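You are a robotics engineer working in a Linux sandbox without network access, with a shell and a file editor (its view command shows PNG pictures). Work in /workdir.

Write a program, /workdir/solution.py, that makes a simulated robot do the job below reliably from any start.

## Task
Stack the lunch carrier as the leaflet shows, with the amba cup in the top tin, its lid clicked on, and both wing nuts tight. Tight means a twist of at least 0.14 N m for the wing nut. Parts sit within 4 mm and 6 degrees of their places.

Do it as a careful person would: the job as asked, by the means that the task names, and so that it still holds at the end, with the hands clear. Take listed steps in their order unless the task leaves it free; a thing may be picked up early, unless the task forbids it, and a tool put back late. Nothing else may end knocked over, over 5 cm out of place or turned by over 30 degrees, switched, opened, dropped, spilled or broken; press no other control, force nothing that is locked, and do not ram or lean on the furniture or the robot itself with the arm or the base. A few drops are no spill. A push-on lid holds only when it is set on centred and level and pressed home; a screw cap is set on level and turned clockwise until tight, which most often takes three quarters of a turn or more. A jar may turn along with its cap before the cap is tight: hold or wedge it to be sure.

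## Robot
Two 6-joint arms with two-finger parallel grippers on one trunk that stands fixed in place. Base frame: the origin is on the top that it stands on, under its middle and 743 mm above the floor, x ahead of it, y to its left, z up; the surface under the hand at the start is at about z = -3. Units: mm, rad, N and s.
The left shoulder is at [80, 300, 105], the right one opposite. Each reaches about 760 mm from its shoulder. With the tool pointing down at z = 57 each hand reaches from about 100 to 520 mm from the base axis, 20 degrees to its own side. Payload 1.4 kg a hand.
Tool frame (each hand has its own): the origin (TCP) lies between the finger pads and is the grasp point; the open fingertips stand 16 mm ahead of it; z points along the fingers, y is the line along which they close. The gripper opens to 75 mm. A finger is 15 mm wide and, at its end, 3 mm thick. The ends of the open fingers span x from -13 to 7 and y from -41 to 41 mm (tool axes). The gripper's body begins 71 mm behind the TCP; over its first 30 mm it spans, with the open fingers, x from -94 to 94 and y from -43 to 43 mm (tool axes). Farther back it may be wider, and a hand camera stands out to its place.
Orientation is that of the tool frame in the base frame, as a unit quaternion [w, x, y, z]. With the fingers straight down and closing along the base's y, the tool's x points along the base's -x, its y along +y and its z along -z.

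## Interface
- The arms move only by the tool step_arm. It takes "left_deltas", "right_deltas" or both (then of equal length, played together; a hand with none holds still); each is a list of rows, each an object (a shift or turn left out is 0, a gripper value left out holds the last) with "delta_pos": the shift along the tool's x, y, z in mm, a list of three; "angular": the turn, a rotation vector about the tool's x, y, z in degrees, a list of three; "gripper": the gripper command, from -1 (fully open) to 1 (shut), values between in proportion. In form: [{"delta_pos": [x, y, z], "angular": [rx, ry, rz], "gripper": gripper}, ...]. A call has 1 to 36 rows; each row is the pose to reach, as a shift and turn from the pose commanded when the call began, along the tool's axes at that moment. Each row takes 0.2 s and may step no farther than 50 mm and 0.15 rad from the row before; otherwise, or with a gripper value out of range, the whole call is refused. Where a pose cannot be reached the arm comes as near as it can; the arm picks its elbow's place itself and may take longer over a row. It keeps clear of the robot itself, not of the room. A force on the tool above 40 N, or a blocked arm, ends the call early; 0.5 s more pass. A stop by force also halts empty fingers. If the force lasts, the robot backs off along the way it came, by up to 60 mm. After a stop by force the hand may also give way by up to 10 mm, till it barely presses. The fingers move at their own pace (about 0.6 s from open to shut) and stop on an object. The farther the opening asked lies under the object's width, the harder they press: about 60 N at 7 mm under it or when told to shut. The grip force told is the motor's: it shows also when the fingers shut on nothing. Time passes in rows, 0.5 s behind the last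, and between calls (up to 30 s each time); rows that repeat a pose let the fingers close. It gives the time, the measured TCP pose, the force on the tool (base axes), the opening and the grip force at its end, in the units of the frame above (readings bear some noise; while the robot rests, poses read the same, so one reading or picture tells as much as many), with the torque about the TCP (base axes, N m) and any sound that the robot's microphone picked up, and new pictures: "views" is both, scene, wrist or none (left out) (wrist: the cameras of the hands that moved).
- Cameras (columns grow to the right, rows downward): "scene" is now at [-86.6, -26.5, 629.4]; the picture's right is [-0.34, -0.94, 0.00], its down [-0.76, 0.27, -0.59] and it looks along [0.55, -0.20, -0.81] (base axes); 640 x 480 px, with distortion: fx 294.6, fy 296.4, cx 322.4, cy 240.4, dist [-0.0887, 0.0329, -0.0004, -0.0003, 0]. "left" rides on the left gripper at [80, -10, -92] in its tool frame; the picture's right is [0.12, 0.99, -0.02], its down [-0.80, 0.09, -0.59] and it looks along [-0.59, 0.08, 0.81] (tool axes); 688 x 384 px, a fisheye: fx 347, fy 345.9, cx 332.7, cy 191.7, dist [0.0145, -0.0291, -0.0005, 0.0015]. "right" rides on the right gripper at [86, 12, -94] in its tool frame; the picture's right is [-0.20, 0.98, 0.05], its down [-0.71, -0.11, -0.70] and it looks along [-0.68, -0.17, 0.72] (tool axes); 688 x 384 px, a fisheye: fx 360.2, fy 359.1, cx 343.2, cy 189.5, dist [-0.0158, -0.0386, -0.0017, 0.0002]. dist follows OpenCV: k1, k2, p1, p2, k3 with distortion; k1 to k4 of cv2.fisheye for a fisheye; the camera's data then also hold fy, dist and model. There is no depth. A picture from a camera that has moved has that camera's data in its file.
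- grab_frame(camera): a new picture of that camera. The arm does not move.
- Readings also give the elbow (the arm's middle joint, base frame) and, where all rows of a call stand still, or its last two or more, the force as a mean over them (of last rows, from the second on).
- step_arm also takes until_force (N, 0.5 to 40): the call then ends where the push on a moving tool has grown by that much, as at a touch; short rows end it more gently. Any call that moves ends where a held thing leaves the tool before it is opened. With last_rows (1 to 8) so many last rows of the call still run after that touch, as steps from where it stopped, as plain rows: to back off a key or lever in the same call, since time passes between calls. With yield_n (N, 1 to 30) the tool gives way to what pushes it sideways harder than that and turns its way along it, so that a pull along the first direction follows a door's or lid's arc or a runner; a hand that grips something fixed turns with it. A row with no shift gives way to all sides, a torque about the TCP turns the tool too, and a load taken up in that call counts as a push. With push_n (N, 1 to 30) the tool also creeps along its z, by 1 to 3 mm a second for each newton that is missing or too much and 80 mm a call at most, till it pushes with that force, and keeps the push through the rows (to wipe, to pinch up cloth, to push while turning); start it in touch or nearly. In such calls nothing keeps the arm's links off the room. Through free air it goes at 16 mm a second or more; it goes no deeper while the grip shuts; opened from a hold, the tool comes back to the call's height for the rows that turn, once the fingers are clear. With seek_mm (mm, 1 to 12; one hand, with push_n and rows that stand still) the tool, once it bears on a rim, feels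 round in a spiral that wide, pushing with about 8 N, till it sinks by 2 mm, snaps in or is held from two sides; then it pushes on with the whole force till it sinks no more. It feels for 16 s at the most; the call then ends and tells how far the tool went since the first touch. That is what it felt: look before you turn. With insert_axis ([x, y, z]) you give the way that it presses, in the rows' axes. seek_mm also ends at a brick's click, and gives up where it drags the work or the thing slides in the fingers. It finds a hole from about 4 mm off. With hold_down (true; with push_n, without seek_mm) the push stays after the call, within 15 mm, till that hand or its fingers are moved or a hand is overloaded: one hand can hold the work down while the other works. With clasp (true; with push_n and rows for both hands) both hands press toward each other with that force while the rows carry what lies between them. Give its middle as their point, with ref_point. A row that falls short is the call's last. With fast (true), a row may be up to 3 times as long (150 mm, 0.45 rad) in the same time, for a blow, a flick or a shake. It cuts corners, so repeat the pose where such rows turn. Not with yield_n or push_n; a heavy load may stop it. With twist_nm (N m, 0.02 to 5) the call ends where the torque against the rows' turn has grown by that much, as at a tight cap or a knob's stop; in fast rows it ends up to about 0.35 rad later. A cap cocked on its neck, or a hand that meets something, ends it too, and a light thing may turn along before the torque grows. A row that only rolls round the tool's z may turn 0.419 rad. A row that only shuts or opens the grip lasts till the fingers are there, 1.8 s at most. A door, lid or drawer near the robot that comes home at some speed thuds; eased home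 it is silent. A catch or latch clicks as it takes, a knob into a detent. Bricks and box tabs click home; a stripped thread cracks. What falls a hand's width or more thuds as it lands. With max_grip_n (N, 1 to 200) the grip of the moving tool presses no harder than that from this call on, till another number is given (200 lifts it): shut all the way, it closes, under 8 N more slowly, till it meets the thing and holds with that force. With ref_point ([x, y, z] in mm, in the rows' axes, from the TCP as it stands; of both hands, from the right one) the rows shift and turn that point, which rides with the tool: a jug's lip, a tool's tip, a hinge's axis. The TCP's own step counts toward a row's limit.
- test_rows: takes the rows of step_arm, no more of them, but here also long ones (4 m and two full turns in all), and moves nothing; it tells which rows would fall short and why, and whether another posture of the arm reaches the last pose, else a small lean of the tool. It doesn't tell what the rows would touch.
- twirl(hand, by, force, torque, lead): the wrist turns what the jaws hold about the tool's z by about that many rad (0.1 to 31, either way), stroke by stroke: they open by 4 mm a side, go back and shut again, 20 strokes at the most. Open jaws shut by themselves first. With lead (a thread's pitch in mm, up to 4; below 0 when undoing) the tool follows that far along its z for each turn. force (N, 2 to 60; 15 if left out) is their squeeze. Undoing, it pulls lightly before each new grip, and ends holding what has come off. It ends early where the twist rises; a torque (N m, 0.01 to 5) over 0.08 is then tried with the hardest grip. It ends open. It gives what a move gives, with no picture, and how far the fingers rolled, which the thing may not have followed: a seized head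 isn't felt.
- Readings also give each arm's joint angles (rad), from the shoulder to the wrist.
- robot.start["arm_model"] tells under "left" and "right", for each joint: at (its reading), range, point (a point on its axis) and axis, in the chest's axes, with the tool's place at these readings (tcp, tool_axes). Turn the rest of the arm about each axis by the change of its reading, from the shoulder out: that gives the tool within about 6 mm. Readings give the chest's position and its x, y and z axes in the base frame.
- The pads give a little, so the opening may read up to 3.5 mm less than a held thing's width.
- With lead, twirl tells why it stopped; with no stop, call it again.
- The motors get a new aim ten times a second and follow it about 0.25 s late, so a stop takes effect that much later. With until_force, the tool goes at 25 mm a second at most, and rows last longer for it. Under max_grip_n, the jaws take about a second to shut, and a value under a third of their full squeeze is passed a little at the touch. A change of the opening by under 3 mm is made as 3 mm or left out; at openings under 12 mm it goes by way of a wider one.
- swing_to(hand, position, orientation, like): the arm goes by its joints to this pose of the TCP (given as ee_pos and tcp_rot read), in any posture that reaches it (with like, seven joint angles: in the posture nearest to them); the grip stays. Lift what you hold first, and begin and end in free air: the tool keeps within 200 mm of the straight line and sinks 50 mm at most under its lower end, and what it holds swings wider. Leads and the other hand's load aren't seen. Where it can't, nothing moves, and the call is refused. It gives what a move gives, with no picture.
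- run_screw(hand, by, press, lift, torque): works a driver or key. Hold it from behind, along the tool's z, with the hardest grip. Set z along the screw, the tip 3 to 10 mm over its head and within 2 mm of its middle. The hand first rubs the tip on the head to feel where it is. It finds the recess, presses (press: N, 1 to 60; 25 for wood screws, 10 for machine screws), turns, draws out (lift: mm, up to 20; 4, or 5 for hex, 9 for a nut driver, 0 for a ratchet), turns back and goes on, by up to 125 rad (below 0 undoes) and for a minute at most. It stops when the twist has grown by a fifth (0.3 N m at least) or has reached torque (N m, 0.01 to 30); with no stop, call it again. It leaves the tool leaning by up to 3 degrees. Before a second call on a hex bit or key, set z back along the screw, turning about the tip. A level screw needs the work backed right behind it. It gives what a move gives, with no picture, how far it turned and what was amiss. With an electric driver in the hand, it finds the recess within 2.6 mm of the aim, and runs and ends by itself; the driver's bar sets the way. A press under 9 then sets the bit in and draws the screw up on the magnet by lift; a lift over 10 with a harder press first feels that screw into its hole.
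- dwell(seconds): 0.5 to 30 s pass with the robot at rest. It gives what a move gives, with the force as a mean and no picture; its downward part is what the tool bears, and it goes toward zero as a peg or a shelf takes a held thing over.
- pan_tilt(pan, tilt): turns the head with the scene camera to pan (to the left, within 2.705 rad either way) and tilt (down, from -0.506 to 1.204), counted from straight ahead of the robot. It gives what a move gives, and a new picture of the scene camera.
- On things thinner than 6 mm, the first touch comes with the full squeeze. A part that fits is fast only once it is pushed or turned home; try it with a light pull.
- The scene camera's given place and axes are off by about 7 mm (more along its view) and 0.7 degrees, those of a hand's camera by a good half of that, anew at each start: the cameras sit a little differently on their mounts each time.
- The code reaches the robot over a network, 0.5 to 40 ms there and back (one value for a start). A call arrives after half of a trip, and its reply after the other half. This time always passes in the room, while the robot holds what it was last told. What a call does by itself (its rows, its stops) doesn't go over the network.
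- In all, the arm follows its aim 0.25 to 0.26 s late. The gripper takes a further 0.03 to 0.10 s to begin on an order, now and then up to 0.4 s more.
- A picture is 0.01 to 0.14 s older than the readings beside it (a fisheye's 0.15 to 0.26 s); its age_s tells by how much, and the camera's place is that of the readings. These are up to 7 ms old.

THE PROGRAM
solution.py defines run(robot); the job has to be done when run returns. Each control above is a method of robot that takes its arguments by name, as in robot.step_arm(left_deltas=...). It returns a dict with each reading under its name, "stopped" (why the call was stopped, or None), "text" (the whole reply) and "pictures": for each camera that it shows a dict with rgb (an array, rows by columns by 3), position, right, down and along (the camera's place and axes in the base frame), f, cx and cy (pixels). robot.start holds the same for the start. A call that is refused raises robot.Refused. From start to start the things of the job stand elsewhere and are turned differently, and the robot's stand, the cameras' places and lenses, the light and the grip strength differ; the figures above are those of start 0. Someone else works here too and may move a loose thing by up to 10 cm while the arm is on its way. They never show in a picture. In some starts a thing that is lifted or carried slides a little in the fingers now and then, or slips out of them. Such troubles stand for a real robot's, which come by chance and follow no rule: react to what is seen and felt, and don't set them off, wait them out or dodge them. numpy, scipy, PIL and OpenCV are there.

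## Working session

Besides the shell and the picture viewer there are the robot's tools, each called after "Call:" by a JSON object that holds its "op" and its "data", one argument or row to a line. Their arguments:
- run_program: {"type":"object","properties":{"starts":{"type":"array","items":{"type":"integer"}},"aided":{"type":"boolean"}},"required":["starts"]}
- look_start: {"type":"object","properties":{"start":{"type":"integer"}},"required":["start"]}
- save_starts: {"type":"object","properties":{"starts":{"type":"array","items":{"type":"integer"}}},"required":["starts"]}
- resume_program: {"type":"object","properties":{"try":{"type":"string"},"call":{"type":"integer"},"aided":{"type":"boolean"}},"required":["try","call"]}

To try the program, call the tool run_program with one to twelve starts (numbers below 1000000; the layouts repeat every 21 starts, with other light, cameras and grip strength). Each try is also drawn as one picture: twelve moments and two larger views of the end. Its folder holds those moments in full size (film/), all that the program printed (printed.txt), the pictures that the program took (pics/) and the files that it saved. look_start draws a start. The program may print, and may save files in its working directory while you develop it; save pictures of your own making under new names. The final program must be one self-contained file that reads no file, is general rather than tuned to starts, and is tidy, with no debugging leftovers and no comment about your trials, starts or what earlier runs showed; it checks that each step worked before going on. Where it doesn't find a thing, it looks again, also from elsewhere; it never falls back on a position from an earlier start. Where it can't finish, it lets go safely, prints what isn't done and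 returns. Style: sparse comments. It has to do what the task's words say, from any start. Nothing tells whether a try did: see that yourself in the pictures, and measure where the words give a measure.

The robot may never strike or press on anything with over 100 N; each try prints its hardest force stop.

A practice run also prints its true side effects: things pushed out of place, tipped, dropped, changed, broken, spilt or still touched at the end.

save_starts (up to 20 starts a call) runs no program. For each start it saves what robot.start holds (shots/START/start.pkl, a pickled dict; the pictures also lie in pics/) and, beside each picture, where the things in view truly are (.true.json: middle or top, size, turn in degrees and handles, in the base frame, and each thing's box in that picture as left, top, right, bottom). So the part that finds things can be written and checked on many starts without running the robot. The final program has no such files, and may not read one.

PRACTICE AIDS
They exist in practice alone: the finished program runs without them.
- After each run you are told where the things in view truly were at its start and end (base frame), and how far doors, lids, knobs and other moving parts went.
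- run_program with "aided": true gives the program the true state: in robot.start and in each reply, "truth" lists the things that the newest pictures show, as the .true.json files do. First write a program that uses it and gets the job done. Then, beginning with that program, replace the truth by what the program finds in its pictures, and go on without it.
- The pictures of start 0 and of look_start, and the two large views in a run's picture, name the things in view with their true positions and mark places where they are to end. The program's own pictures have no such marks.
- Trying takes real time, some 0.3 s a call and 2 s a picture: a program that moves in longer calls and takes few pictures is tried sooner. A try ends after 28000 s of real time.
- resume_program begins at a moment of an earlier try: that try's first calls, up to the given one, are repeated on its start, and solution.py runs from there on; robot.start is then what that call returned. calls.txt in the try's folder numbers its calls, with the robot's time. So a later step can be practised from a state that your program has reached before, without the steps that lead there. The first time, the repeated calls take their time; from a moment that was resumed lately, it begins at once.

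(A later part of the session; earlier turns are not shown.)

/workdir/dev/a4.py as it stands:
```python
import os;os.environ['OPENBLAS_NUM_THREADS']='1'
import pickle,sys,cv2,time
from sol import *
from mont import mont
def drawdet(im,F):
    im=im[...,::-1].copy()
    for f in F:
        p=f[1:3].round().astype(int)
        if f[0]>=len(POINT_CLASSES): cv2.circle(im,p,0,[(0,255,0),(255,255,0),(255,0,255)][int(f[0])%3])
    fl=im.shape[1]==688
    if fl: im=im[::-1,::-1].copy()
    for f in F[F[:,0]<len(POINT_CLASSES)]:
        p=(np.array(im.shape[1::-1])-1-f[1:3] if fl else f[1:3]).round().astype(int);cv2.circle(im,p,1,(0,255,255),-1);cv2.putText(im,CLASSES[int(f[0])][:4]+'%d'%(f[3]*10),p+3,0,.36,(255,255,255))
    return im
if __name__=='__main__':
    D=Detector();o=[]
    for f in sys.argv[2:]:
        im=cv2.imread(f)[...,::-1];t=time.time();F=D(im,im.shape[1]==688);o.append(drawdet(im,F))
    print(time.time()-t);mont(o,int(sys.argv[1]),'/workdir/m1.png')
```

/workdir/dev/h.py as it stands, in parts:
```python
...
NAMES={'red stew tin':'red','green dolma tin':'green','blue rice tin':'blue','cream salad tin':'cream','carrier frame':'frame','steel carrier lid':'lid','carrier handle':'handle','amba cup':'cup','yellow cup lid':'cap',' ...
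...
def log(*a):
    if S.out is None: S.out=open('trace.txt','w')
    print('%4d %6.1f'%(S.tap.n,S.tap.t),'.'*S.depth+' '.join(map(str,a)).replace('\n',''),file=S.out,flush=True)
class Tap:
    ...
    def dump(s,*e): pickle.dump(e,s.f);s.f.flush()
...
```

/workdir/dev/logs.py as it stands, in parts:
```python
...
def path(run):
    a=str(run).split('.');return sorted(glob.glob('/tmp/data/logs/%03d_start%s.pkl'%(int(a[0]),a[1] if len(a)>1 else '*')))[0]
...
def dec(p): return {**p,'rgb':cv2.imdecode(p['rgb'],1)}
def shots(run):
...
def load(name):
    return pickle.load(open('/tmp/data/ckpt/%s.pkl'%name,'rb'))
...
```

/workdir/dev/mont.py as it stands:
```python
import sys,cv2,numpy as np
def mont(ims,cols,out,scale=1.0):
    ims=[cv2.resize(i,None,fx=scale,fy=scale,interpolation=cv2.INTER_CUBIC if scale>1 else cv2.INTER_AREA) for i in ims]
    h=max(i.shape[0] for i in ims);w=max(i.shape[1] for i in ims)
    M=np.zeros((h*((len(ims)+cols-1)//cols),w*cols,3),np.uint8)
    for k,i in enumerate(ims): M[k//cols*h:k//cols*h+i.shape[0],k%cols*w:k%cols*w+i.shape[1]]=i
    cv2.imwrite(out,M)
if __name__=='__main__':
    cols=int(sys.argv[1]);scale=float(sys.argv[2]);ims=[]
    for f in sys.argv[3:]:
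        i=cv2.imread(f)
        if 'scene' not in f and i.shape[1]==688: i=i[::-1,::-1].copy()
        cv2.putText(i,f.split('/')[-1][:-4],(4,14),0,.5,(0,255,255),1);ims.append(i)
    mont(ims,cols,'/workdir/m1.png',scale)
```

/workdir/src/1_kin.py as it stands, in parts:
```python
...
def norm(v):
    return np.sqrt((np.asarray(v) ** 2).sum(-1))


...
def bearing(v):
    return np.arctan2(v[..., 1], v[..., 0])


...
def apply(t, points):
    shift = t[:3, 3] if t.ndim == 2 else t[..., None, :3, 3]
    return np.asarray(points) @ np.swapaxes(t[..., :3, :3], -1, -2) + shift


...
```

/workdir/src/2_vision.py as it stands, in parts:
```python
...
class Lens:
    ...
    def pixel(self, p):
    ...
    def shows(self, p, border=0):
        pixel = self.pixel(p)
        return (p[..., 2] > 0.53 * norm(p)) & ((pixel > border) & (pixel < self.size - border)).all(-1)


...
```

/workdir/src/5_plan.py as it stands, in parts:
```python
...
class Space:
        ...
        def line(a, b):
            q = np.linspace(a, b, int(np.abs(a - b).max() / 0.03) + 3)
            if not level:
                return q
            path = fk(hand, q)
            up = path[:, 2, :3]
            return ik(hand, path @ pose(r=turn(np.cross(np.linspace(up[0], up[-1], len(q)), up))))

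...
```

```bash
cd /workdir; cat src/5_plan.py src/7_grips.py
```

```text
# Room to move

OPEN = 75.0
MUST_STAY_LEVEL = TINS + ("cup", "frame")


class Trouble(Exception):
    """A step that did not go as planned."""


class Lost(Trouble):
    """A part that is not where it was thought to be."""


class NoWay(Trouble):
    """A move that was not begun, as there is no room for it."""


class Barred(NoWay):
    """A grip at which the arm would meet the robot."""


def balls(a, b, count, radius):
    return np.c_[np.linspace(a, b, count), np.full(count, radius)]


FINGER = np.vstack([balls((7 - r, r, z), (max(z - 21, -85) + r, r, z), count, r) for z, r, count in (
    (14.5, 1.5, 3), (9, 2, 3), (2, 2.7, 3), (-8, 3.7, 4), (-20, 5, 4), (-33, 7.3, 4), (-47, 10, 4), (-60, 12, 4))])
PALM = np.vstack([balls((-80, y, -80), (-4, y, -80), 5, 12) for y in (-31, 0, 31)] + [
    balls((-84, 0, -100), (-44, 0, -100), 2, 16), balls((-44, 0, -110), (-44, 0, -185), 4, 34)])
LIMBS = (balls((0, 0, 70), (0, 0, 264), 5, 48), balls((10, 0, 45), (245, 0, 60), 6, 46),
         balls((28, 0, -30), (60, 0, -74), 2, 36))
TRUNK = np.vstack([balls((-62, 0, 20), (-90, 0, 620), 12, 70), balls((0, 0, 105), (0, 0, 155), 2, (50, 63))]
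                  + [balls((60, y, 10), (60, y, 105), 2, 70) for y in (300, -300)]
                  + [balls((x, y - 75, -5), (x, y + 75, -5), 5, 46) for x in (45, 75) for y in (300, -300)])


class Space:
    WIDEST_BOARD = 445

    def __init__(self, world):
        self.world, self.board, self.rng = world, None, np.random.default_rng(0)
        self.sides, self.bench = (-640.0, 640.0), (-330.0, 330.0)

    def widen(self):
        """The table is sure to reach as far as the arms' feet and the tins; other work may stand beyond the parts."""
        across = {name: self.world.pose(name)[1, 3] for name in self.world.parent}
        sides = [*self.sides, *(y + np.sign(y) * 110 for y in across.values())]
        bench = [*self.bench, *(across.get(name, 0) for name in TINS)]
        self.sides, self.bench = (min(sides), max(sides)), (min(bench), max(bench))

    def hand_balls(self, hand, gap):
        mount = self.world.mount[hand]
        camera = apply(mount, (0, 0, -13))
        fingers = [(FINGER + (0, gap / 2, 0, 0)) * (1, s, 1, 1) for s in (1, -1)]
        out = np.vstack([*fingers, PALM, balls((-10, 0, -120), camera, 6, 9), [*camera, 21]])
        out[:, 3] += 0.03 * norm(out[:, :3] - 16 * UP)
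        return out

    def arm_balls(self, hand, q, gap=None):
        frames = self.world.stand(hand) @ links(hand, q + self.world.joint_error(hand, q))
        groups = [*zip(frames, LIMBS), (frames[-1], self.hand_balls(hand, self.world.gap[hand] if gap is None else gap))]
        return (np.concatenate([apply(frame, group[:, :3]) for frame, group in groups], -2),
                np.concatenate([group[:, 3] for _, group in groups]), frames[-1])

    def distance(self, points, skip=(), moved=None, table=True):
        """From points to the nearest part or piece of furniture; moved gives other poses for parts."""
        world, flat = self.world, points.reshape(-1, 3)
        x, y, z = flat.T
        beyond = np.maximum(np.min([y - self.sides[0], self.sides[1] - y], 0), z - 300)
        far = np.minimum(np.min([z - world.table + (4 if table else 100), 790 - x, beyond], 0), 100)
        for name in world.parent.keys() - set(skip):
            local = apply(inv(moved[name] if moved and name in moved else world.pose(name)), flat) / world.scale
            shell = PARTS[name].shell
            near = np.nonzero(((local > shell.min(0) - 90) & (local < shell.max(0) + 90)).all(-1))[0]
            far[near] = np.minimum(far[near], PARTS[name].distance(local[near]) * world.scale)
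        if self.board:
            place, half, wall = self.board
            x, y, z = apply(inv(place), flat).T
            far = np.min([far, wall - y, np.max([np.abs(x) - half, (0.59 * z - y) / 1.16 - 8, z - 290], 0)], 0)
        return far.reshape(points.shape[:-1])

    def clearance(self, hand, q, gap=None, skip=(), moved=None, cargo=True, other=None, table=True):
        """The least gap round the arm and its load, for each posture; other: where the other arm will be."""
        world, name = self.world, self.world.held(hand)
        points, radii, tool = self.arm_balls(hand, q, gap)
        if name and cargo:
            shell = apply(tool @ world.relative(name, hand), PARTS[name].shell * world.scale)
            points, radii = np.concatenate([points, shell], -2), np.r_[radii, np.ones(shell.shape[-2])]
        far = self.distance(points, (*skip, name), moved, table)
        partner = OTHER[hand]
        beside, size, _ = self.arm_balls(partner, np.reshape(world.q[partner] if other is None else other, (-1, 6)))
        big = size > 9
        robot = np.vstack([np.c_[beside[:, big].reshape(-1, 3), np.tile(size[big] + 32, len(beside))], TRUNK])
        squares = (points ** 2).sum(-1)[..., None] + (robot[:, :3] ** 2).sum(-1) - 2 * points @ robot[:, :3].T
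        body = (np.sqrt(np.abs(squares)) - robot[:, 3]).min(-1)
        body[..., :3] = 100
        return (np.minimum(far, body) - radii).min(-1)

    def fits(self, hand, tools, room=0.12, **options):
        """Clearance at each tool pose; very low where the joints have no room."""
        q = self.world.joints(hand, tools)
        ok = joint_room(q) > room
        out = np.full(ok.shape, -1e3)
        if ok.any():
            out[ok] = np.concatenate([self.clearance(hand, part, **options)
                                      for part in np.array_split(q[ok], ok.sum() // 200 + 1)])
        return out

    def find_board(self):
        """Fit the leaflet's foot line and the wall behind it; its ends may be hidden, but no part lies under it."""
        points = self.world.board_points[:, :2]
        if len(points) < 20:
            return
        a, b = points[self.rng.integers(len(points), size=(2, 300))]
        across = (b - a)[:, ::-1] * (1, -1) / (norm(b - a)[:, None] + 1e-9)
        inside = (np.abs(((points - a[:, None]) * across[:, None]).sum(-1)) < 12) & (norm(b - a) > 40)[:, None]
        points = points[inside[inside.sum(-1).argmax()]]
        if len(points) < 20:
            return
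        middle = points.mean(0)
        back = np.linalg.svd(points - middle, full_matrices=False)[2][1]
        place = pose((*middle, self.world.table), rot(2, bearing(back * np.sign(back @ middle)) - np.pi / 2))
        low, high = np.percentile((points - middle) @ place[:2, 0], (0.5, 99.5))
        x, y, _ = apply(inv(place), np.reshape([self.world.pose(name)[:3, 3] for name in self.world.parent], (-1, 3))).T
        self.board, ends = None, []
        for end, s in ((low, -1), (high, 1)):
            sight = np.linspace(apply(place, (end + 20 * s, 0, 5)), self.world.head[:3, 3], 60)
            hidden = high - low < 370 or self.distance(sight[sight[:, 0] < 770], table=False).min() < 8
            most = 10 + hidden * max(self.WIDEST_BOARD - (high - low), 0)
            ends.append(end + s * np.clip(np.min(s * (x - end) - 42, where=(y > -25) & (s * x > 0), initial=most), 5, most))
        low, high = ends
        self.board = place @ pose(((low + high) / 2, 0, 0)), (high - low) / 2, np.max(y + 70, initial=110)

    def route(self, hand, goal, gap=None, margin=34):
        """The legs of a way to the goal, as postures: trees grow from both ends until they meet."""
        world, name, rng = self.world, self.world.held(hand), self.rng
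        ends = np.array([world.q[hand], goal])
        if joint_room(goal) < 0:
            raise NoWay("out of reach")
        gap = max(world.gap[hand], gap or 0)
        least, tools = self.clearance(hand, ends, gap) - 2, world.tool(hand, ends)
        level = name in MUST_STAY_LEVEL
        room = min(0.06, joint_room(ends).min() - 0.01)

        def free(q):
            gone = norm(apply(fk(hand, q)[:, None] - fk(hand, ends), PALM[::4, :3] * (1, 3, 1) + 80 * UP)).max(-1)
            need = np.minimum(margin, (least + gone * max(margin, 22) / 200).min(-1))
            ok = joint_room(q) > room
            if ok.any():
                ok[ok] = self.clearance(hand, q[ok], gap) >= need[ok]
            return ok

        def line(a, b):
            q = np.linspace(a, b, int(np.abs(a - b).max() / 0.03) + 3)
            if not level:
                return q
            path = fk(hand, q)
            up = path[:, 2, :3]
            return ik(hand, path @ pose(r=turn(np.cross(np.linspace(up[0], up[-1], len(q)), up))))

        def grow(tree, target):
            branch = min(tree, key=lambda path: norm((path[-1] - target) * (2, 2, 2, 1, 1, 0.6)) * rng.uniform(1, 3))
            postures = line(branch[-1], target)
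            ok = free(postures)
            if ok.all() or ok.argmin() > 2:
                tree.append(branch + [target if ok.all() else postures[ok.argmin() * 3 // 4]])
            return ok.all()

        def targets():
            yield ends[0]
            for lift in (25, 50, 100, 180):
                yield from world.joints(hand, raised(lift) @ tools[::-1])
            for reach in (0.4, 0.7, 1, 1, 1.5, 1.5):
                size = reach * rng.random((500, 1))
                step = size * rng.normal(size=(500, 6)) * spread(130, (0, 0, 1) if level else (0.5, 0.5, 1))
                step[:, 2] += 100 * size[:, 0]
                swing = pose(arm_base(hand)) @ spun(size[:, 0] * rng.normal(size=500)) @ pose(-arm_base(hand))
                tries = world.joints(hand, swing @ shifted(tools[rng.integers(2, size=500)], step))
                yield from tries[free(tries)][:50]

        trees = [[ends[0]]], [[ends[1]]]
        for count, target in enumerate(targets()):
            if joint_room(target) > room:
                grow(trees[count % 2], target)
                if grow(trees[1 - count % 2], trees[count % 2][-1][-1]):
                    break
        else:
            if margin > 10:
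                return self.route(hand, goal, gap, max(margin - 12, 10))
            raise NoWay("no free way for the %s arm" % hand)
        corners = trees[0][-1] + trees[1][-1][::-1]
        path, legs = np.vstack([line(a, b) for a, b in zip(corners, corners[1:])]), []
        while len(path) > 1:
            far = next((i for i in range(len(path) - 1, 4, -4) if free(line(path[0], path[i])).all()), 0)
            legs.append(line(path[0], path[far]) if far else path[:5])
            path = path[far or 4:]
        return legs

    def viewpoints(self, hand, point, distance, elevation, sights=(), other=None):
        """Tool poses, best first, from which the hand's camera sees the point, if possible across these lines of sight."""
        world, rng, count = self.world, self.rng, 30000
        far = distance * rng.uniform(1, 1.6, count) ** 2
        slope = np.minimum(rng.uniform(elevation[0] - 0.2, elevation[1] + 0.3, count), 1.5)
        axes = aim(rng.uniform(-np.pi, np.pi, count), np.pi / 2 - slope)
        eyes = pose(point - axes[..., 2] * far[:, None], axes @ rot(2, rng.uniform(-np.pi, np.pi, count))
                    @ rot(0, rng.uniform(-0.32, -0.08, count)) @ rot(1, rng.uniform(-0.3, 0.3, count)))
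        tools = eyes @ inv(world.camera(hand)) @ world.pose(hand)
        q = world.joints(hand, tools)
        cost = 2 * far / distance + 0.3 * norm(q - world.q[hand]) + 8 * np.abs(slope - np.clip(slope, *elevation))
        cost += sum(6 * (axes[..., 2] @ sight / norm(sight)) ** 4 for sight in sights)
        within, best = np.nonzero(joint_room(q) > 0.12)[0], []
        for batch in np.array_split(within[np.argsort(cost[within])], 16):
            best += [*batch[self.fits(hand, tools[batch], gap=OPEN, other=other) > 24]]
            if len(best) > 120:
                break
        best, partner = np.array(best, int), OTHER[hand]
        screens, size, tool = self.arm_balls(partner, world.q[partner] if other is None else other[0])
        load = {name: tool @ world.relative(name, partner) for name in [world.held(partner)] if name}
        ways = eyes[best, None, :3, 3] - point
        rays = point + np.geomspace(10, distance - 20, 24)[:, None] * ways / norm(ways)[..., None]
        cost[best] += 10 * (norm(rays[..., None, :] - screens) < size + 2).any((-1, -2))
        cost[best] += 10 * (self.distance(rays, ("frame", *NUTS), load) < 0).any(-1)
        return tools[best[np.argsort(cost[best])]]

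# Grips

BEST_GRIP = 33
SWEET_SPOT = np.array([320.0, 0.0])


class Grip:
    """Tool poses on a part, as (way of holding, turn by which the part looks the same)."""

    def __init__(self, ways, turns, width, spare, force, seat_turns=None):
        self.place, self.axes, self.depth, self.cost = (np.array(column, float) for column in zip(*ways))
        self.turns, self.seat_turns = (spun(np.arange(n) * 2 * np.pi / n) for n in (turns, seat_turns or turns))
        self.width, self.spare, self.force = width, spare, force

    def tools(self, scale, seated=False):
        return (self.seat_turns if seated else self.turns) @ (pose(self.place * scale, self.axes) @ raised(-self.depth))[:, None]


def round_grip(z, width, force):
    ways = [((0, 0, z), aim(0, lean), 11, 4 * abs(lean - 0.35)) for lean in np.linspace(-0.44, 0.84, 17)]
    return Grip(ways, 24, width, 18, force)


TIN_GRIP = Grip([(rot(2, side * angle) @ (0, side * TIN_RADIUS, 42), aim(side * angle, lean), 10, 6 * abs(lean - 0.5))
                 for side in (1, -1) for angle in np.arange(-1.0, 1.05, 0.2) for lean in np.arange(0.35, 1.05, 0.13)],
                2, 3, 22, 200)
BY_THE_WINGS = [((0, 0, WING_Z), aim(np.pi / 2, side * lean), 12.5, 3 * abs(lean - 1.45))
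                for side in (1, -1) for lean in np.arange(0.4, 2.35, 0.1)]
BY_THE_ENDS = [((0, 0, 10), rot(0, -np.pi / 2) @ aim(side + slant, lean), 12.5, 4 + 4 * abs(slant) + lean)
               for side in (0, np.pi) for slant in np.linspace(-0.8, 0.8, 5) for lean in np.linspace(0, 0.76, 7)]
NUT_GRIP = Grip(BY_THE_WINGS + BY_THE_ENDS, 2, 32, 16, 40, 36)
GRIPS = {
    "frame": Grip([((ROD_X, 0, z), aim(heading, lean), 4, abs(lean - 1.2) + z / 100) for z in (85, 130, 175)
                   for heading in (1.3, 1.6, 1.9, -1.3, -1.6, -1.9) for lean in (1.05, 1.2, 1.35)], 2, 5.6, 34, 200),
    **dict.fromkeys(TINS, TIN_GRIP), **dict.fromkeys(NUTS, NUT_GRIP),
    "cup": round_grip(20, 42, 25), "cap": round_grip(7.5, 49, 20), "lid": round_grip(23, 25, 200),
    "handle": Grip([((0, 0, GRIP_Z), rot(1, tilt) @ aim(np.pi / 2, lean), 6, 3 * abs(lean - 0.6) + 4 * abs(tilt))
                    for lean in np.arange(0.2, 1.0, 0.1) for tilt in np.linspace(-0.4, 0.4, 5)], 2, 16, 24, 200),
}
EAR_GRIP = Grip([((-ROD_X, 0, PLATE_TOP + level * TIN_PITCH + EAR_Z), aim(heading, lean), 10,
                  4 * abs(heading) + 4 * abs(lean - 1.2) + level)
                 for level in (2, 3) for heading in np.linspace(-0.3, 0.3, 5) for lean in np.arange(0.9, 1.5, 0.1)],
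                1, 23, 22, 200)

Seat = namedtuple("Seat", "base x z entry")
SEATS = {  # on which part each one ends, where, and the height at which it first meets its guide
    **{name: Seat("frame", 0, PLATE_TOP + i * TIN_PITCH, ROD_TOP - EAR_Z + EAR_HALF) for i, name in enumerate(TINS)},
    "cup": Seat("cream", 0, 7, 14), "cap": Seat("cup", 0, 21, 27), "lid": Seat("cream", 0, 41, 46),
    "handle": Seat("frame", 0, 203, ROD_TOP),
    NUTS[0]: Seat("frame", ROD_X, 214.5, ROD_TOP), NUTS[1]: Seat("frame", -ROD_X, 214.5, ROD_TOP),
}
```

```bash
cd /workdir; cat src/6_rig.py; sed -n 1,120p src/2_vision.py | cut -c1-160
```

```text
# Moving the arms

def parked(hand):
    return pose((250, 480 * SIDE[hand], 230), aim(0.75 * SIDE[hand], 0.6))


def lifted(hand):
    return pose((320, 300 * SIDE[hand], 290), aim(0, 1.0))


def as_rows(start, tools):
    steps = step_between(pose(), inv(start) @ tools)
    return [{"delta_pos": step[:3].tolist(), "angular": np.degrees(step[3:]).tolist()} for step in steps]


class Rig:
    FRICTION = np.array([4, 13, 14, 14, 13, 12]) * 1e-3
    STIFFNESS = np.array([80, 80, 80, 40, 10, 10.0])
    JUMP = np.array([2.5, 3.5, 2.5, 2.2, 2.2, 3]) * 1e-3
    SUBSETS = (np.arange(64)[:, None] >> np.arange(6)) & 1

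    def __init__(self, robot):
        self.robot, self.world, self.reply = robot, World(robot.start), robot.start
        self.space = Space(self.world)
        self.command = {hand: fk(hand, self.world.q[hand]) for hand in SIDE}
        self.lead = {hand: np.outer((-1, 1), self.FRICTION) for hand in SIDE}
        self.adrift, self.sounds = set(SIDE), ""

    def note(self, reply):
        self.reply = reply
        self.world.read(reply)
        self.sounds += "".join(line for line in reply["text"].splitlines() if line.startswith("heard"))
        return reply

    def heard(self, *words):
        return any(word in self.sounds for word in words)

    def look(self, *cameras):
        """Take pictures; tells how much of each part they showed."""
        views = [self.world.see(camera, self.robot.grab_frame(camera=camera)["pictures"][camera]) for camera in cameras]
        return {name: sum(view[name] for view in views) for name in PARTS}

    def gaze(self, pan, tilt):
        reply = self.robot.pan_tilt(pan=float(np.clip(pan, -2.7, 2.7)), tilt=float(np.clip(tilt, 0.3, 1.2)))
        return self.world.see("scene", self.note(reply)["pictures"]["scene"])

    def face(self, point):
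        way = point - self.world.head[:3, 3]
        return self.gaze(bearing(way), np.arctan2(-way[2], norm(way[:2])))

    def anchor(self, hand):
        """Command the pose outright: rows count from the commanded pose, which is unknown at first and after a stop."""
        q = self.world.q[hand]
        tool = self.command[hand] = fk(hand, q - self.sag(hand, q))
        orientation = np.roll(Rotation.from_matrix(tool[:3, :3]).as_quat(), 1)
        self.adrift.add(hand)
        with suppress(self.robot.Refused):
            if not self.note(self.robot.swing_to(hand=hand, position=tool[:3, 3].tolist(), orientation=orientation.tolist(),
                                                 like=list(self.reply[hand + "_joint angles"])))["stopped"]:
                self.adrift.remove(hand)

    def sag(self, hand, q):
        return gravity(hand, q, self.world.load(hand))[1] / self.STIFFNESS

    def send(self, hand, postures, gap=None, **options):
        tools = [self.command[hand]]
        if np.isnan(postures).any():
            raise Trouble("out of reach")
        for tool in fk(hand, np.clip(postures, JOINT_LOW + 0.01, JOINT_HIGH - 0.01)):
            tools += [*straight(tools[-1], tool, 48, 0.145)]
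        for first in range(1, len(tools), 36):
            part = np.array(tools[first:first + 36])
            rows = as_rows(self.command[hand], part)
            if gap is not None:
                rows[0]["gripper"] = float(np.clip(1 - 2 * gap / OPEN, -1, 1))
            reply = self.note(self.robot.step_arm(**{hand + "_deltas": rows}, **options))
            self.command[hand] = part[-1]
            if reply["stopped"] or "out of reach" in reply["text"]:
                for side in SIDE:
                    self.anchor(side)
                raise Trouble(reply["stopped"] or "the %s arm fell short" % hand)
        return self.reply

    def follow(self, hand, postures, rest=2, learn=False, **options):
        """Pass through these readings, commanding each joint ahead by what its friction takes."""
        start, lead = self.world.q[hand], self.lead[hand]
        way, reached = np.zeros(postures.shape), start
        for i, posture in enumerate(postures):
            way[i] = np.sign(posture - reached) * (np.abs(posture - reached) > 0.0015)
            reached = np.where(way[i] != 0, posture, reached)
        commands = postures - self.sag(hand, postures) + lead.mean(0) + way * (lead[1] - lead[0]) / 2
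        reply = self.send(hand, np.vstack([commands] + [commands[-1]] * rest), **options)
        if learn:
            short = np.clip(postures[-1] - self.world.q[hand], -0.012, 0.012)
            stuck = np.abs(self.world.q[hand] - start) < 0.3 * np.abs(postures[-1] - start)
            short = np.where(stuck & (way[-1] != 0), way[-1] * np.maximum(np.abs(short), 0.004), short)
            lead += short * np.where(way[-1] == [[-1], [1]], 0.6, 0.25 * (way[-1] != 0))
            lead.clip(np.outer((-2.3, -0.3), self.FRICTION), np.outer((0.3, 2.3), self.FRICTION), lead)
        return reply

    def past_slack(self, hand, postures):
        """The readings that bring the links where these would without the gears' play."""
        world = self.world
        steps = postures - world.q[hand]
        play = np.maximum(world.x[world.slot[hand, "play"]], 0)
        return postures + play * (world.slack[hand] * np.abs(np.clip(steps / 0.002, -1, 1)) + np.clip(steps / 0.002, -1, 1))

    def slide(self, hand, tool, mm=12, rad=0.07, learn=False, start=None):
        postures = self.world.joints(hand, straight(self.world.pose(hand) if start is None else start, tool, mm, rad))
        if joint_room(postures).min() < -0.02:
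            raise NoWay("out of reach")
        return self.follow(hand, self.past_slack(hand, postures), learn=learn)

    def nudge(self, hand, step, point, tolerance):
        """Make a small step about the point with as few joints as will do, since each one moves by jerks."""
        if norm(step[:3]) > 25:
            raise Trouble("things lie otherwise than expected")
        q = self.world.q[hand]
        jac, wish = self.world.jacobian(hand, point) / tolerance[:, None], step / tolerance
        used = jac * self.SUBSETS[:, None]
        moves = np.linalg.solve(used.swapaxes(1, 2) @ used + 100 * np.eye(6), (wish @ used)[..., None])[..., 0]
        cost = norm(wish - moves @ jac.T) ** 2 + self.SUBSETS @ (norm(jac.T) * self.JUMP) ** 2
        move = moves[1 + cost[1:].argmin()]
        move = np.sign(move) * np.clip(np.abs(move), 0.002, 0.1)
        return self.follow(hand, self.past_slack(hand, q + move[None]), learn=True)

    def push(self, hand, force):
        """Bear on what the fingertips touch, by commanding each joint beyond it as far as its stiffness needs."""
        q = self.world.q[hand]
        torques = jacobian(hand, q, apply(fk(hand, q), 16 * UP))[:3].T @ force / 1e3
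        goal = q + torques / self.STIFFNESS + np.tanh(torques / self.STIFFNESS / 0.02) * self.FRICTION
        return self.send(hand, np.vstack([np.linspace(ik(hand, self.command[hand]), goal, 4)[1:], goal, goal]))

    def travel(self, hand, tool, gap=None, rest=3, **options):
        pace, postures = 0.7 if self.world.held(hand) else 1.0, []
        for leg in self.space.route(hand, self.world.joints(hand, tool), gap, **options):
            tools = fk(hand, leg)
            steps = step_between(tools[:-1], tools[1:])
            rows = np.max([norm(steps[:, :3]) / 42, norm(steps[:, 3:]) / 0.13,
                           np.abs(np.diff(leg, axis=0)).max(-1) / 0.16], 0).cumsum() / pace
            marks = np.r_[np.arange(1, rows[-1] - 0.5), max(rows[-1] - 0.3, rows[-1] / 2), rows[-1]]
            postures += zip(*(np.interp(marks, np.r_[0, rows], joint) for joint in leg.T))
        self.follow(hand, np.array(postures), rest, gap=gap)
        if hand in self.adrift:
            self.anchor(hand)

    def go_and_see(self, hand, point, *view):
        for tool in self.space.viewpoints(hand, point, *view)[:15:5]:
            with suppress(NoWay):
                return self.travel(hand, tool, OPEN)
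        raise NoWay("no place to look from")

    def jaws(self, hand, gap, **options):
        self.send(hand, ik(hand, self.command[hand])[None].repeat(2, 0), gap, **options)
        return self.world.gap[hand]

    def withdraw(self, hand, direction, distance=40):
        """Go straight that way, as far as there is room."""
        tool = self.world.pose(hand)
        path = straight(tool, pose(direction * max(distance, 0)) @ tool, 5, 1)
        clear = self.space.fits(hand, path, -0.01, cargo=False)
        count = np.argmin([*(clear > np.clip(clear[0], -50, 4) - 6), False])
        if count:
            self.slide(hand, path[count - 1])

    def reaches(self, hand, tool):
        """Ask the robot, which knows its own body best, about a pose a little nearer to it."""
        tool = fk(hand, self.world.joints(hand, tool))
        ways = TRUNK[:, :3] - tool[:3, 3]
        way = ways[(norm(ways) - TRUNK[:, 3]).argmin()]
        rows = as_rows(self.command[hand], pose(9 * way / norm(way)) @ tool[None])
        return "no clear posture" not in self.robot.test_rows(**{hand + "_deltas": rows})["text"]

    def park(self, hand):
        if norm((parked(hand) - self.world.pose(hand))[:3, 3]) > 40:
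            self.travel(hand, parked(hand), rest=1)

    def park_both(self):
        with suppress(Trouble):
            self.park("left")
        self.park("right")
        self.park("left")

# Cameras and the detector

TINS = ("red", "green", "blue", "cream")
POINT_CLASSES = TINS + ("ear", "tip", "foot", "frame", "knob", "eye", "gripend", "grip", "cup", "cap", "well",
                        "nut", "wing", "hub", "finger", "block", "corner")
CLASSES = POINT_CLASSES + ("rim", "rod", "plate", "cuprim", "capedge", "board")


class Lens:
    def __init__(self, picture):
        self.focal = np.array([picture["f"], picture["fy"]])
        self.centre = np.array([picture["cx"], picture["cy"]])
        self.dist = picture["dist"]
        self.fisheye = picture["model"] == "fisheye"
        self.size = np.array(picture["rgb"].shape[1::-1])

    def pixel(self, p):
        k = self.dist
        if self.fisheye:
            r = norm(p[..., :2]) + 1e-9
            angle = np.arctan2(r, p[..., 2])
            u = np.minimum(angle, 1.3) ** 2
            flat = p[..., :2] * (angle * np.polyval([*k[3::-1], 1], u) / r)[..., None]
        else:
            x, y = np.moveaxis(p[..., :2] / np.maximum(p[..., 2:], 1e-3), -1, 0)
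            u = np.minimum(x * x + y * y, 4)
            g = np.polyval([k[4], k[1], k[0], 1], u)
            flat = np.stack([x * g + 2 * k[2] * x * y + k[3] * (u + 2 * x * x),
                             y * g + 2 * k[3] * x * y + k[2] * (u + 2 * y * y)], -1)
        return flat * self.focal + self.centre

    def ray(self, pixel):
        flat = (pixel - self.centre) / self.focal
        for _ in range(12):
            r = norm(flat)[..., None] + 1e-9
            angle = r if self.fisheye else np.arctan(r)
            ray = np.concatenate([flat * np.sin(angle) / r, np.cos(angle)], -1)
            flat = flat + (pixel - self.pixel(ray)) / self.focal
        return ray

    def shows(self, p, border=0):
        pixel = self.pixel(p)
        return (p[..., 2] > 0.53 * norm(p)) & ((pixel > border) & (pixel < self.size - border)).all(-1)


def camera_pose(picture):
    u, _, v = np.linalg.svd(np.stack([picture["right"], picture["down"], picture["along"]], 1))
    return pose(picture["position"], u @ v)


class Detector:
    """A small U-Net that marks the parts' key points and outlines."""
    DOWNWARD, UPWARD = (1, 2, 2, 2, 1), (1, 1, 2)

    def __init__(self):
        data, self.layers = lzma.decompress(base64.b85decode("".join(WEIGHTS.split()))), []
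        while data:
            rows, columns = map(int, np.frombuffer(data, "<u2", 2))
            step, bias = np.frombuffer(data, "<f2", 2 * columns, 4).astype(np.float32).reshape(2, -1)
            codes = np.frombuffer(data, np.int8, rows * columns, 4 + 4 * columns).reshape(rows, columns)
            self.layers.append((codes * step, bias))
            data = data[4 + (4 + rows) * columns:]

    @staticmethod
    def dense(x, layer):
        return (x.reshape(-1, x.shape[-1]) @ layer[0] + layer[1]).reshape(*x.shape[:-1], -1)

    @staticmethod
    def residual(x, layer):
        h, w, c = x.shape
        flat = np.pad(x, ((1, 2), (1, 1), (0, 0))).reshape(-1, c)
        out = sum(flat[k // 3 * (w + 2) + k % 3:][:h * (w + 2)] @ layer[0][k * c:k * c + c] for k in range(9))
        return np.maximum(x + out.reshape(h, w + 2, c)[:, :w] + layer[1], 0)

    def features(self, rgb):
        x = 2 * np.sqrt(np.pad(rgb, ((0, -rgb.shape[0] % 32), (0, -rgb.shape[1] % 32), (0, 0)))
                        / np.float32(rgb.mean() + 5)) - 2
        x = np.lib.stride_tricks.sliding_window_view(np.pad(x, ((1, 1), (1, 1), (0, 0)), "edge"), (4, 4, 3))
        x = x[::2, ::2].reshape(len(x) // 2 + 1, -1, 48)
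        layers, skips = iter(self.layers), []
        for level, depth in enumerate(self.DOWNWARD):
            if level:
                h, w, c = x.shape
                x = x.reshape(h // 2, 2, w // 2, -1).swapaxes(1, 2).reshape(h // 2, w // 2, -1)
            x = np.maximum(self.dense(x, next(layers)), 0)
            for _ in range(depth):
                x = self.residual(x, next(layers))
            skips.append(x)
        for skip, depth in zip(skips[-2::-1], self.UPWARD):
            x = self.dense(x, next(layers)).reshape(*x.shape[:2], 2, -1).swapaxes(1, 2).reshape(skip.shape)
            x = np.maximum(x + skip, 0)
            for _ in range(depth):
                x = self.residual(x, next(layers))
        return np.maximum(self.dense(x, next(layers)), 0)

    def __call__(self, rgb, upside_down):
        """Rows of class, column, row, score and spread in pixels."""
        features = self.features(rgb[::-1, ::-1] if upside_down else rgb)
        heat = 1 / (1 + np.exp(-np.clip(self.dense(features, self.layers[-2]), -20, 20)))
        row, column, kind = np.nonzero(heat > 0.15)
        if not len(row):
            return np.zeros((0, 5))
        vote = self.dense(features[row, column], self.layers[-1]).reshape(len(row), -1, 3)[np.arange(len(row)), kind]
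        pixel = np.c_[column, row] * 4 + 1.5 + 3 * vote[:, :2]
        if upside_down:
            pixel = np.array(rgb.shape[1::-1]) - 1 - pixel
        score, spread = heat[row, column, kind], np.exp(vote[:, 2])
        votes = np.c_[kind, pixel, score, spread]
        on_curve = kind >= len(POINT_CLASSES)
        found = [*votes[on_curve & (score > 0.5) & (norm(vote[:, :2]) < 0.6)]]
        free, family = ~on_curve, np.maximum(kind, len(TINS) - 1)
        peaks = np.nonzero(free & (score > 0.25) & (score == maximum_filter(heat, (3, 3, 1))[row, column, kind]))[0]
        for i in peaks[np.argsort(-score[peaks])]:
            if free[i]:
                near = free & (family == family[i]) & (norm(pixel - pixel[i]) < 2.5 + 1.5 * spread[i])
                centre = np.average(pixel[near], 0, (score[near] / spread[near]) ** 2)
                found.append([kind[i], *centre, score[i], spread[i]])
                free &= ~near
        return np.reshape(found, (-1, 5))
```

```bash
cd /workdir/dev; sed -n 1,60p view.py | cut -c1-200; python3 view.py 036.193 2 d 2 18 69 75
```

```text
"""view.py RUN COLS MODE(m model,d detections,- none; z = zoom on centre) calls..."""
from logs import *
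from mont import mont
from a4 import drawdet
Z=shots(sys.argv[1]);mode=sys.argv[3];D=Detector();o=[]
want=[]
for a in sys.argv[4:]:
    if ':' in a: a=[int(x) for x in a.split(':')];want+=[s for s in Z if a[0]<=s['n']<=a[1]][::a[2] if len(a)>2 else 1]
    else: want+=[min(Z,key=lambda s:abs(s['n']-int(a)))]
for s in want:
    p=dec(s['pic']);im=p['rgb'].copy();L=Lens(p);fl=s['cam']!='scene';V=inv(s['camera']);z=2 if 'z' in mode else 1
    im=drawdet(im,D(im,fl) if 'd' in mode else np.zeros((0,5)));im=cv2.resize(im,None,fx=z,fy=z,interpolation=cv2.INTER_CUBIC)
    im=(255*(im/255)**.75).astype(np.uint8)
    def px(P):
        u=L.pixel(P);return (((L.size-1-u if fl else u)+.5)*z-.5)
    if 'm' in mode:
        for n,T in s['poses'].items():
            if n in SIDE: g=s['reply'][n+'_finger_gap'];M=np.array([(1,k*(g/2+1.3),15.5) for k in(1,-1)]);lines=[]
            else: M=np.array([q for _,q in PARTS[n].marks])*s['scale'];lines=PARTS[n].lines
            P=apply(V@T,M)
            for u in px(P[L.shows(P)]): cv2.circle(im,(u*16).astype(int),32,(0,0,255),1,cv2.LINE_AA,4)
            for _,l in lines:
                P=apply(V@T,l[::2]*s['scale'])
                for u in px(P[L.shows(P)]): cv2.circle(im,(u*16).astype(int),6,(0,255,0),-1,cv2.LINE_AA,4)
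    if z>1:
        H,W=p['rgb'].shape[:2];c=np.array([W,H]);foc=os.environ.get('F');foc=foc or next((n for n,q in s['parent'].items() if q in SIDE),s['cam'] if fl else None)
        if foc in s['poses']: c=px(apply(V@s['poses'][foc],[0,0,10.]))
        x,y=np.clip(c-[W/2,H/2],0,[W,H]).astype(int);im=im[y:y+H,x:x+W]
        if 'c' in mode: im=im[:,(W-344)//2:(W+344)//2]
    im=np.ascontiguousarray(im);cv2.putText(im,'%d %s'%(s['n'],s['cam']),(4,16),0,.55,(0,255,255));o.append(im)
mont(o,int(sys.argv[2]),'/workdir/m1.png')
```

View /workdir/m1.png

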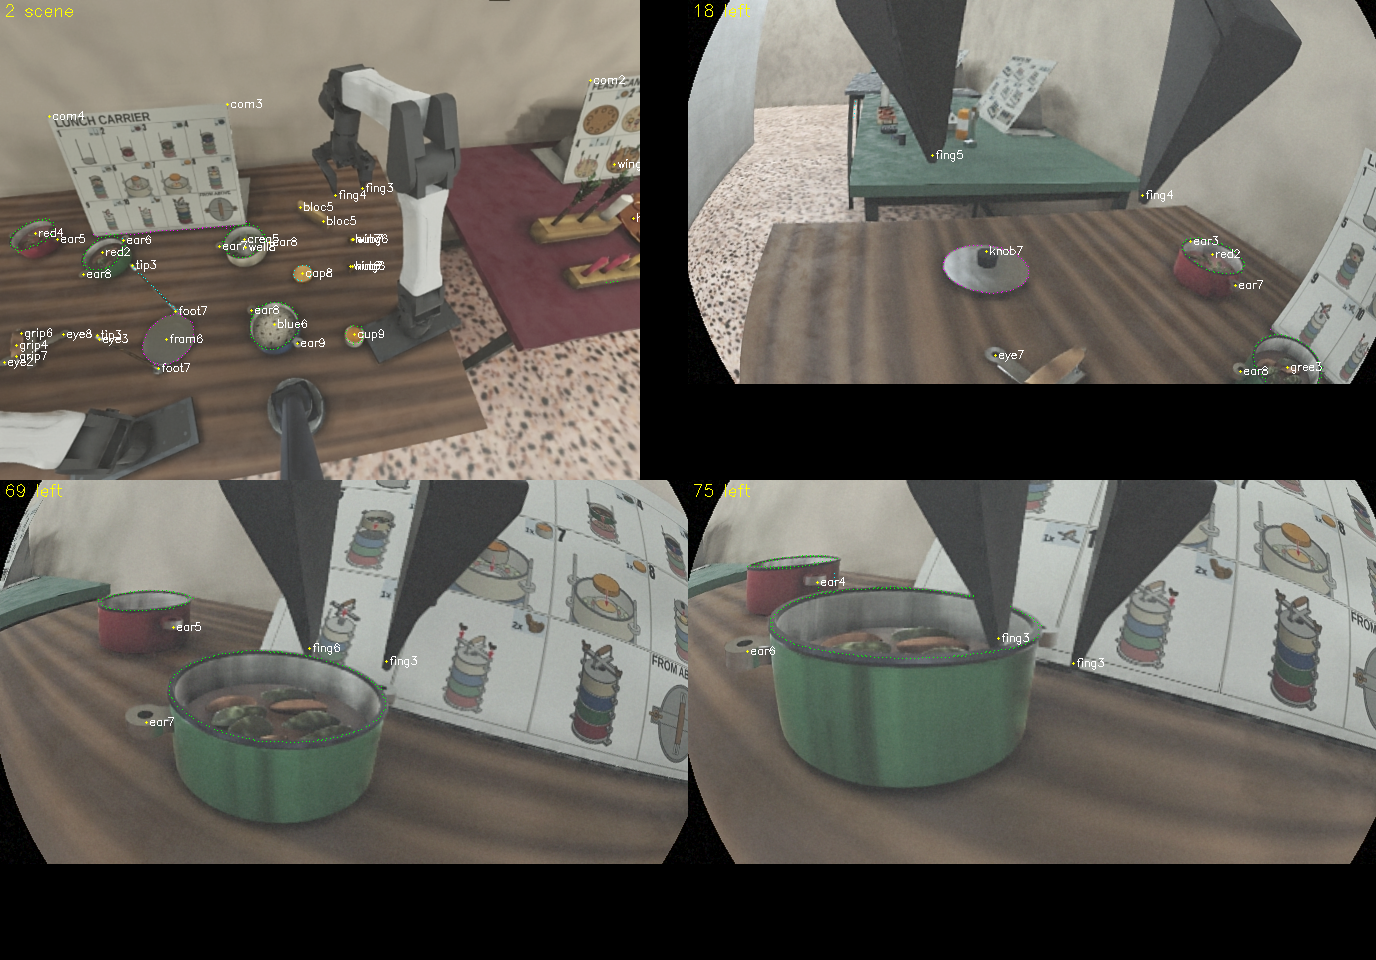

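```bash
cd /workdir/dev; cat logs.py; ls /tmp/data/logs | wc -l; ls /tmp/data/logs | tr '\n' ' ' | cut -c1-2500; du -sh /tmp/data/logs; cat /tmp/data/label34.log; cat replay.py
```

```text
import os;os.environ['OPENBLAS_NUM_THREADS']='1'
import pickle,glob,cv2,sys
from sol import *
np.set_printoptions(precision=2,suppress=True,linewidth=190)
def path(run):
    a=str(run).split('.');return sorted(glob.glob('/tmp/data/logs/%03d_start%s.pkl'%(int(a[0]),a[1] if len(a)>1 else '*')))[0]
def events(run):
    f=open(path(run),'rb')
    while True:
        try: yield pickle.load(f)
        except Exception: return
def dec(p): return {**p,'rgb':cv2.imdecode(p['rgb'],1)}
def shots(run):
    n=-1;out=[];last=None
    for e in events(run):
        if e[0]=='n': n=e[1]
        if e[0]=='call':
            n+=1;r=e[3]
            if 'left_ee_pos' in r: last=r
        if e[0]=='see': out.append(dict(n=n,cam=e[1],pic=r['pictures'][e[1]],truth=r.get('truth'),reply=last,**e[2]))
    return out
def load(name):
    return pickle.load(open('/tmp/data/ckpt/%s.pkl'%name,'rb'))
def moves(run):
    cmd={};out=[]
    for e in events(run):
        if e[0]=='cmd': cmd=dict(e[1])
        if e[0]!='call' or 'left_ee_pos' not in e[3]: continue
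        _,name,kw,r=e
        if name=='swing_to': cmd[kw['hand']]=pose(kw['position'],Rotation.from_quat(np.roll(kw['orientation'],-1)).as_matrix())
        for h in SIDE:
            if kw.get(h+'_deltas') and h in cmd:
                row=kw[h+'_deltas'][-1];q=read_joints(h,r);cmd[h]=cmd[h]@pose(row['delta_pos'],turn(np.radians(row['angular'])))
                if r['stopped']: cmd[h]=fk(h,q);continue
                tau=jacobian(h,q,fk(h,q)[:3,3]).T@np.r_[np.multiply(r[h+'_contact_force'],1e-3),r[h+'_moment']]
                out.append(dict(hand=h,q=q,qc=ik(h,cmd[h]),tau=tau,r=r))
    return out
102
013_start0.pkl 014_start0.pkl 015_start0.pkl 016_start0.pkl 017_start21.pkl 017_start4.pkl 017_start42.pkl 018_start4.pkl 019_start4.pkl 020_start21.pkl 020_start5.pkl 021_start5.pkl 022_start5.pkl 023_start5.pkl 024_start1.pkl 024_start12.pkl 024_start4.pkl 025_start11.pkl 025_start13.pkl 025_start2.pkl 026_start3.pkl 027_start10.pkl 027_start12.pkl 027_start14.pkl 027_start15.pkl 027_start16.pkl 027_start2.pkl 027_start6.pkl 027_start7.pkl 027_start8.pkl 027_start9.pkl 028_start0.pkl 029_start23.pkl 029_start24.pkl 029_start26.pkl 029_start28.pkl 029_start31.pkl 029_start38.pkl 029_start39.pkl 029_start40.pkl 030_start43.pkl 030_start44.pkl 030_start46.pkl 030_start48.pkl 030_start50.pkl 030_start51.pkl 030_start53.pkl 030_start54.pkl 030_start55.pkl 030_start57.pkl 031_start66.pkl 031_start68.pkl 031_start69.pkl 031_start71.pkl 031_start73.pkl 031_start77.pkl 031_start80.pkl 031_start81.pkl 031_start82.pkl 032_start101.pkl 032_start102.pkl 032_start86.pkl 032_start87.pkl 032_start89.pkl 032_start90.pkl 032_start91.pkl 032_start92.pkl 033_start113.pkl 033_start119.pkl 033_start124.pkl 033_start134.pkl 033_start140.pkl 033_start145.pkl 033_start155.pkl 033_start161.pkl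 033_start166.pkl 034_start105.pkl 034_start107.pkl 034_start109.pkl 034_start111.pkl 034_start115.pkl 034_start121.pkl 034_start123.pkl 034_start125.pkl 034_start182.pkl 034_start187.pkl 035_start0.pkl 035_start1.pkl 035_start2.pkl 035_start3.pkl 036_start190.pkl 036_start193.pkl 036_start195.pkl 036_start198.pkl 036_start199.pkl 036_start200.pkl 036_start201.pkl 036_start202.pkl 036_start203.pkl 036_start204.pkl 036_start207.pkl 036_start209.pkl 
15G	/tmp/data/logs
034.123 630 kept 366 bad 24
034.187 679 kept 422 bad 35
034.105 752 kept 438 bad 2
034.121 705 kept 400 bad 2
034.115 742 kept 403 bad 4
034.107 733 kept 458 bad 2
034.111 954 kept 490 bad 1
034.125 245 kept 146 bad 2
"""Re-runs the filter over a logged run. replay(run, until, oracle) yields (n, world, event)."""
from logs import *
import h,types,hashlib
from h import S
TAG=hashlib.md5(WEIGHTS.encode()).hexdigest()[:6]
class Cache:
    def __init__(s,run):
        s.f='/tmp/data/det/%s_%s.pkl'%(os.path.basename(path(run))[:-4],TAG);s.d=pickle.load(open(s.f,'rb')) if os.path.exists(s.f) else {};s.D=Detector();s.new=0
    def get(s,n,cam,pic):
        if n not in s.d: s.d[n]=s.D(dec(pic)['rgb'],cam!='scene').astype(np.float32);s.new+=1
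        return s.d[n].astype(float)
    def save(s):
        if s.new: pickle.dump(s.d,open(s.f,'wb'));s.new=0
def replay(run,until=1e9,oracle=0,out=os.devnull):
    tap=S.tap=types.SimpleNamespace(n=-1,t=0,truth=[],dump=lambda *a:None);S.out=open(out,'w');S.oracle=oracle;C=Cache(run);S.inner=0
    try:
        for e in events(run):
            if e[0]=='call':
                if tap.n>=until: break
                tap.n+=1;r=e[3];tap.t=r.get('t',0)
                if r['pictures']: tap.truth=r.get('truth') or []
                if tap.n==0:
                    job=Job(types.SimpleNamespace(start={**r,'pictures':{c:dec(p) for c,p in r['pictures'].items()}}));w=job.world
                    w.detect=lambda *a:C.get(tap.n,e[1],r['pictures'][e[1]])
            elif e[0]=='op':
                try: getattr(w,e[1])(*((r,) if e[1]=='read' else e[2]))
                except KeyError: pass
            elif e[0]=='see':
                seen=w.see(e[1],r['pictures'][e[1]])
                P=e[2]['poses'];d=lambda a,b:min(norm((w.pose(a)-P[b])[:3,3]),60) if a in w.parent and b in P else 60
                if d(*NUTS)+d(*NUTS[::-1])<sum(d(n,n) for n in NUTS)-20:
                    a,b=NUTS;i=np.arange(len(w.x));i[w.slot[a]],i[w.slot[b]]=i[w.slot[b]].copy(),i[w.slot[a]].copy();w.x=w.x[i];w.cov=w.cov[i][:,i]
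                    for D in('parent','local'): setattr(w,D,{{a:b,b:a}.get(k,k):v for k,v in getattr(w,D).items()})
                if tap.n in(4,14): job.space.find_board();job.space.widen()
                yield tap.n,job,e,seen
    finally: C.save()
def at(run,n,oracle=1):
    for _,job,_,_ in replay(run,n,oracle): pass
    return job
```

```bash
cd /workdir/dev; cat > paint.py <<'EOF'
from logs import *
from h import NAMES
out=[]
for f in sorted(glob.glob('/tmp/data/logs/0[23]*.pkl')):
    run=os.path.basename(f)[:-4].replace('_start','.')
    if int(run[:3])<27 or run[:3]=='035': continue
    for s in shots(run):
        if s['n']>450: break
        rgb=None
        for n in TINS:
            if s['parent'].get(n)!='table' or s['seen'][n]<1: continue
            T=s['poses'][n];eye=s['camera'][:3,3]
            pick=s['cam']!='scene' and norm((s['poses'][s['cam']]-T)[:3,3])<130
            if not pick and s['n']>20: continue
            c=[t for t in s['truth'] or [] if NAMES.get(t['name']) in TINS and norm(T[:2,3]-t['centre'][:2])<25]
            if not c: continue
            if rgb is None: p=dec(s['pic']);rgb=p['rgb'];L=Lens(p)
            w=eye-T[:3,3]
            P=T[:3,3]+(rot(2,bearing(w)+np.linspace(-.8,.8,15))[...,0]*TIN_RADIUS+np.linspace(8,28,5)[:,None,None]*UP).reshape(-1,3)*s['scale']
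            P=apply(inv(s['camera']),P);P=P[L.shows(P,2)]
            if len(P)<20: out.append((run,s['n'],pick,NAMES[c[0]['name']],0,None,None));continue
            u=L.pixel(P).round().astype(int)
            out.append((run,s['n'],pick,NAMES[c[0]['name']],(w[2]-18)/norm(w),rgb[u[:,1],u[:,0]],rgb.reshape(-1,3).mean(0)))
pickle.dump(out,open('/tmp/data/paint.pkl','wb'))
EOF
ls /tmp/data/paint.pkl 2>&1 | cut -c1-40; time python3 paint.py; python3 - <<'EOF'
import pickle,numpy as np,cv2
O=pickle.load(open('/tmp/data/paint.pkl','rb'))
im=np.full((500,1000,3),255,np.uint8)
col={'red':(0,0,255),'green':(0,160,0),'blue':(255,0,0),'cream':(0,170,220)}
print(len(O),sum(o[5] is None for o in O if o[2]),sum(o[2] for o in O))
for run,n,pick,name,el,px,mean in O:
    if px is None: continue
    c=np.log(np.median(px,0)+3.);u=(c[0]-c[1],c[1]-c[2])
    cv2.circle(im,(int(u[0]*150+200+500*pick),int(280-u[1]*200)),1,col[name],-1)
for k in(0,500): cv2.line(im,(k+200,0),(k+200,500),(180,)*3);cv2.line(im,(k,280),(k+480,280),(180,)*3)
cv2.imwrite('/workdir/m1.png',im)
EOF
```

```text
ls: cannot access '/tmp/data/paint.pkl':
3688 94 1622
real	0m44.628s
user	0m37.028s
sys	0m3.740s
```

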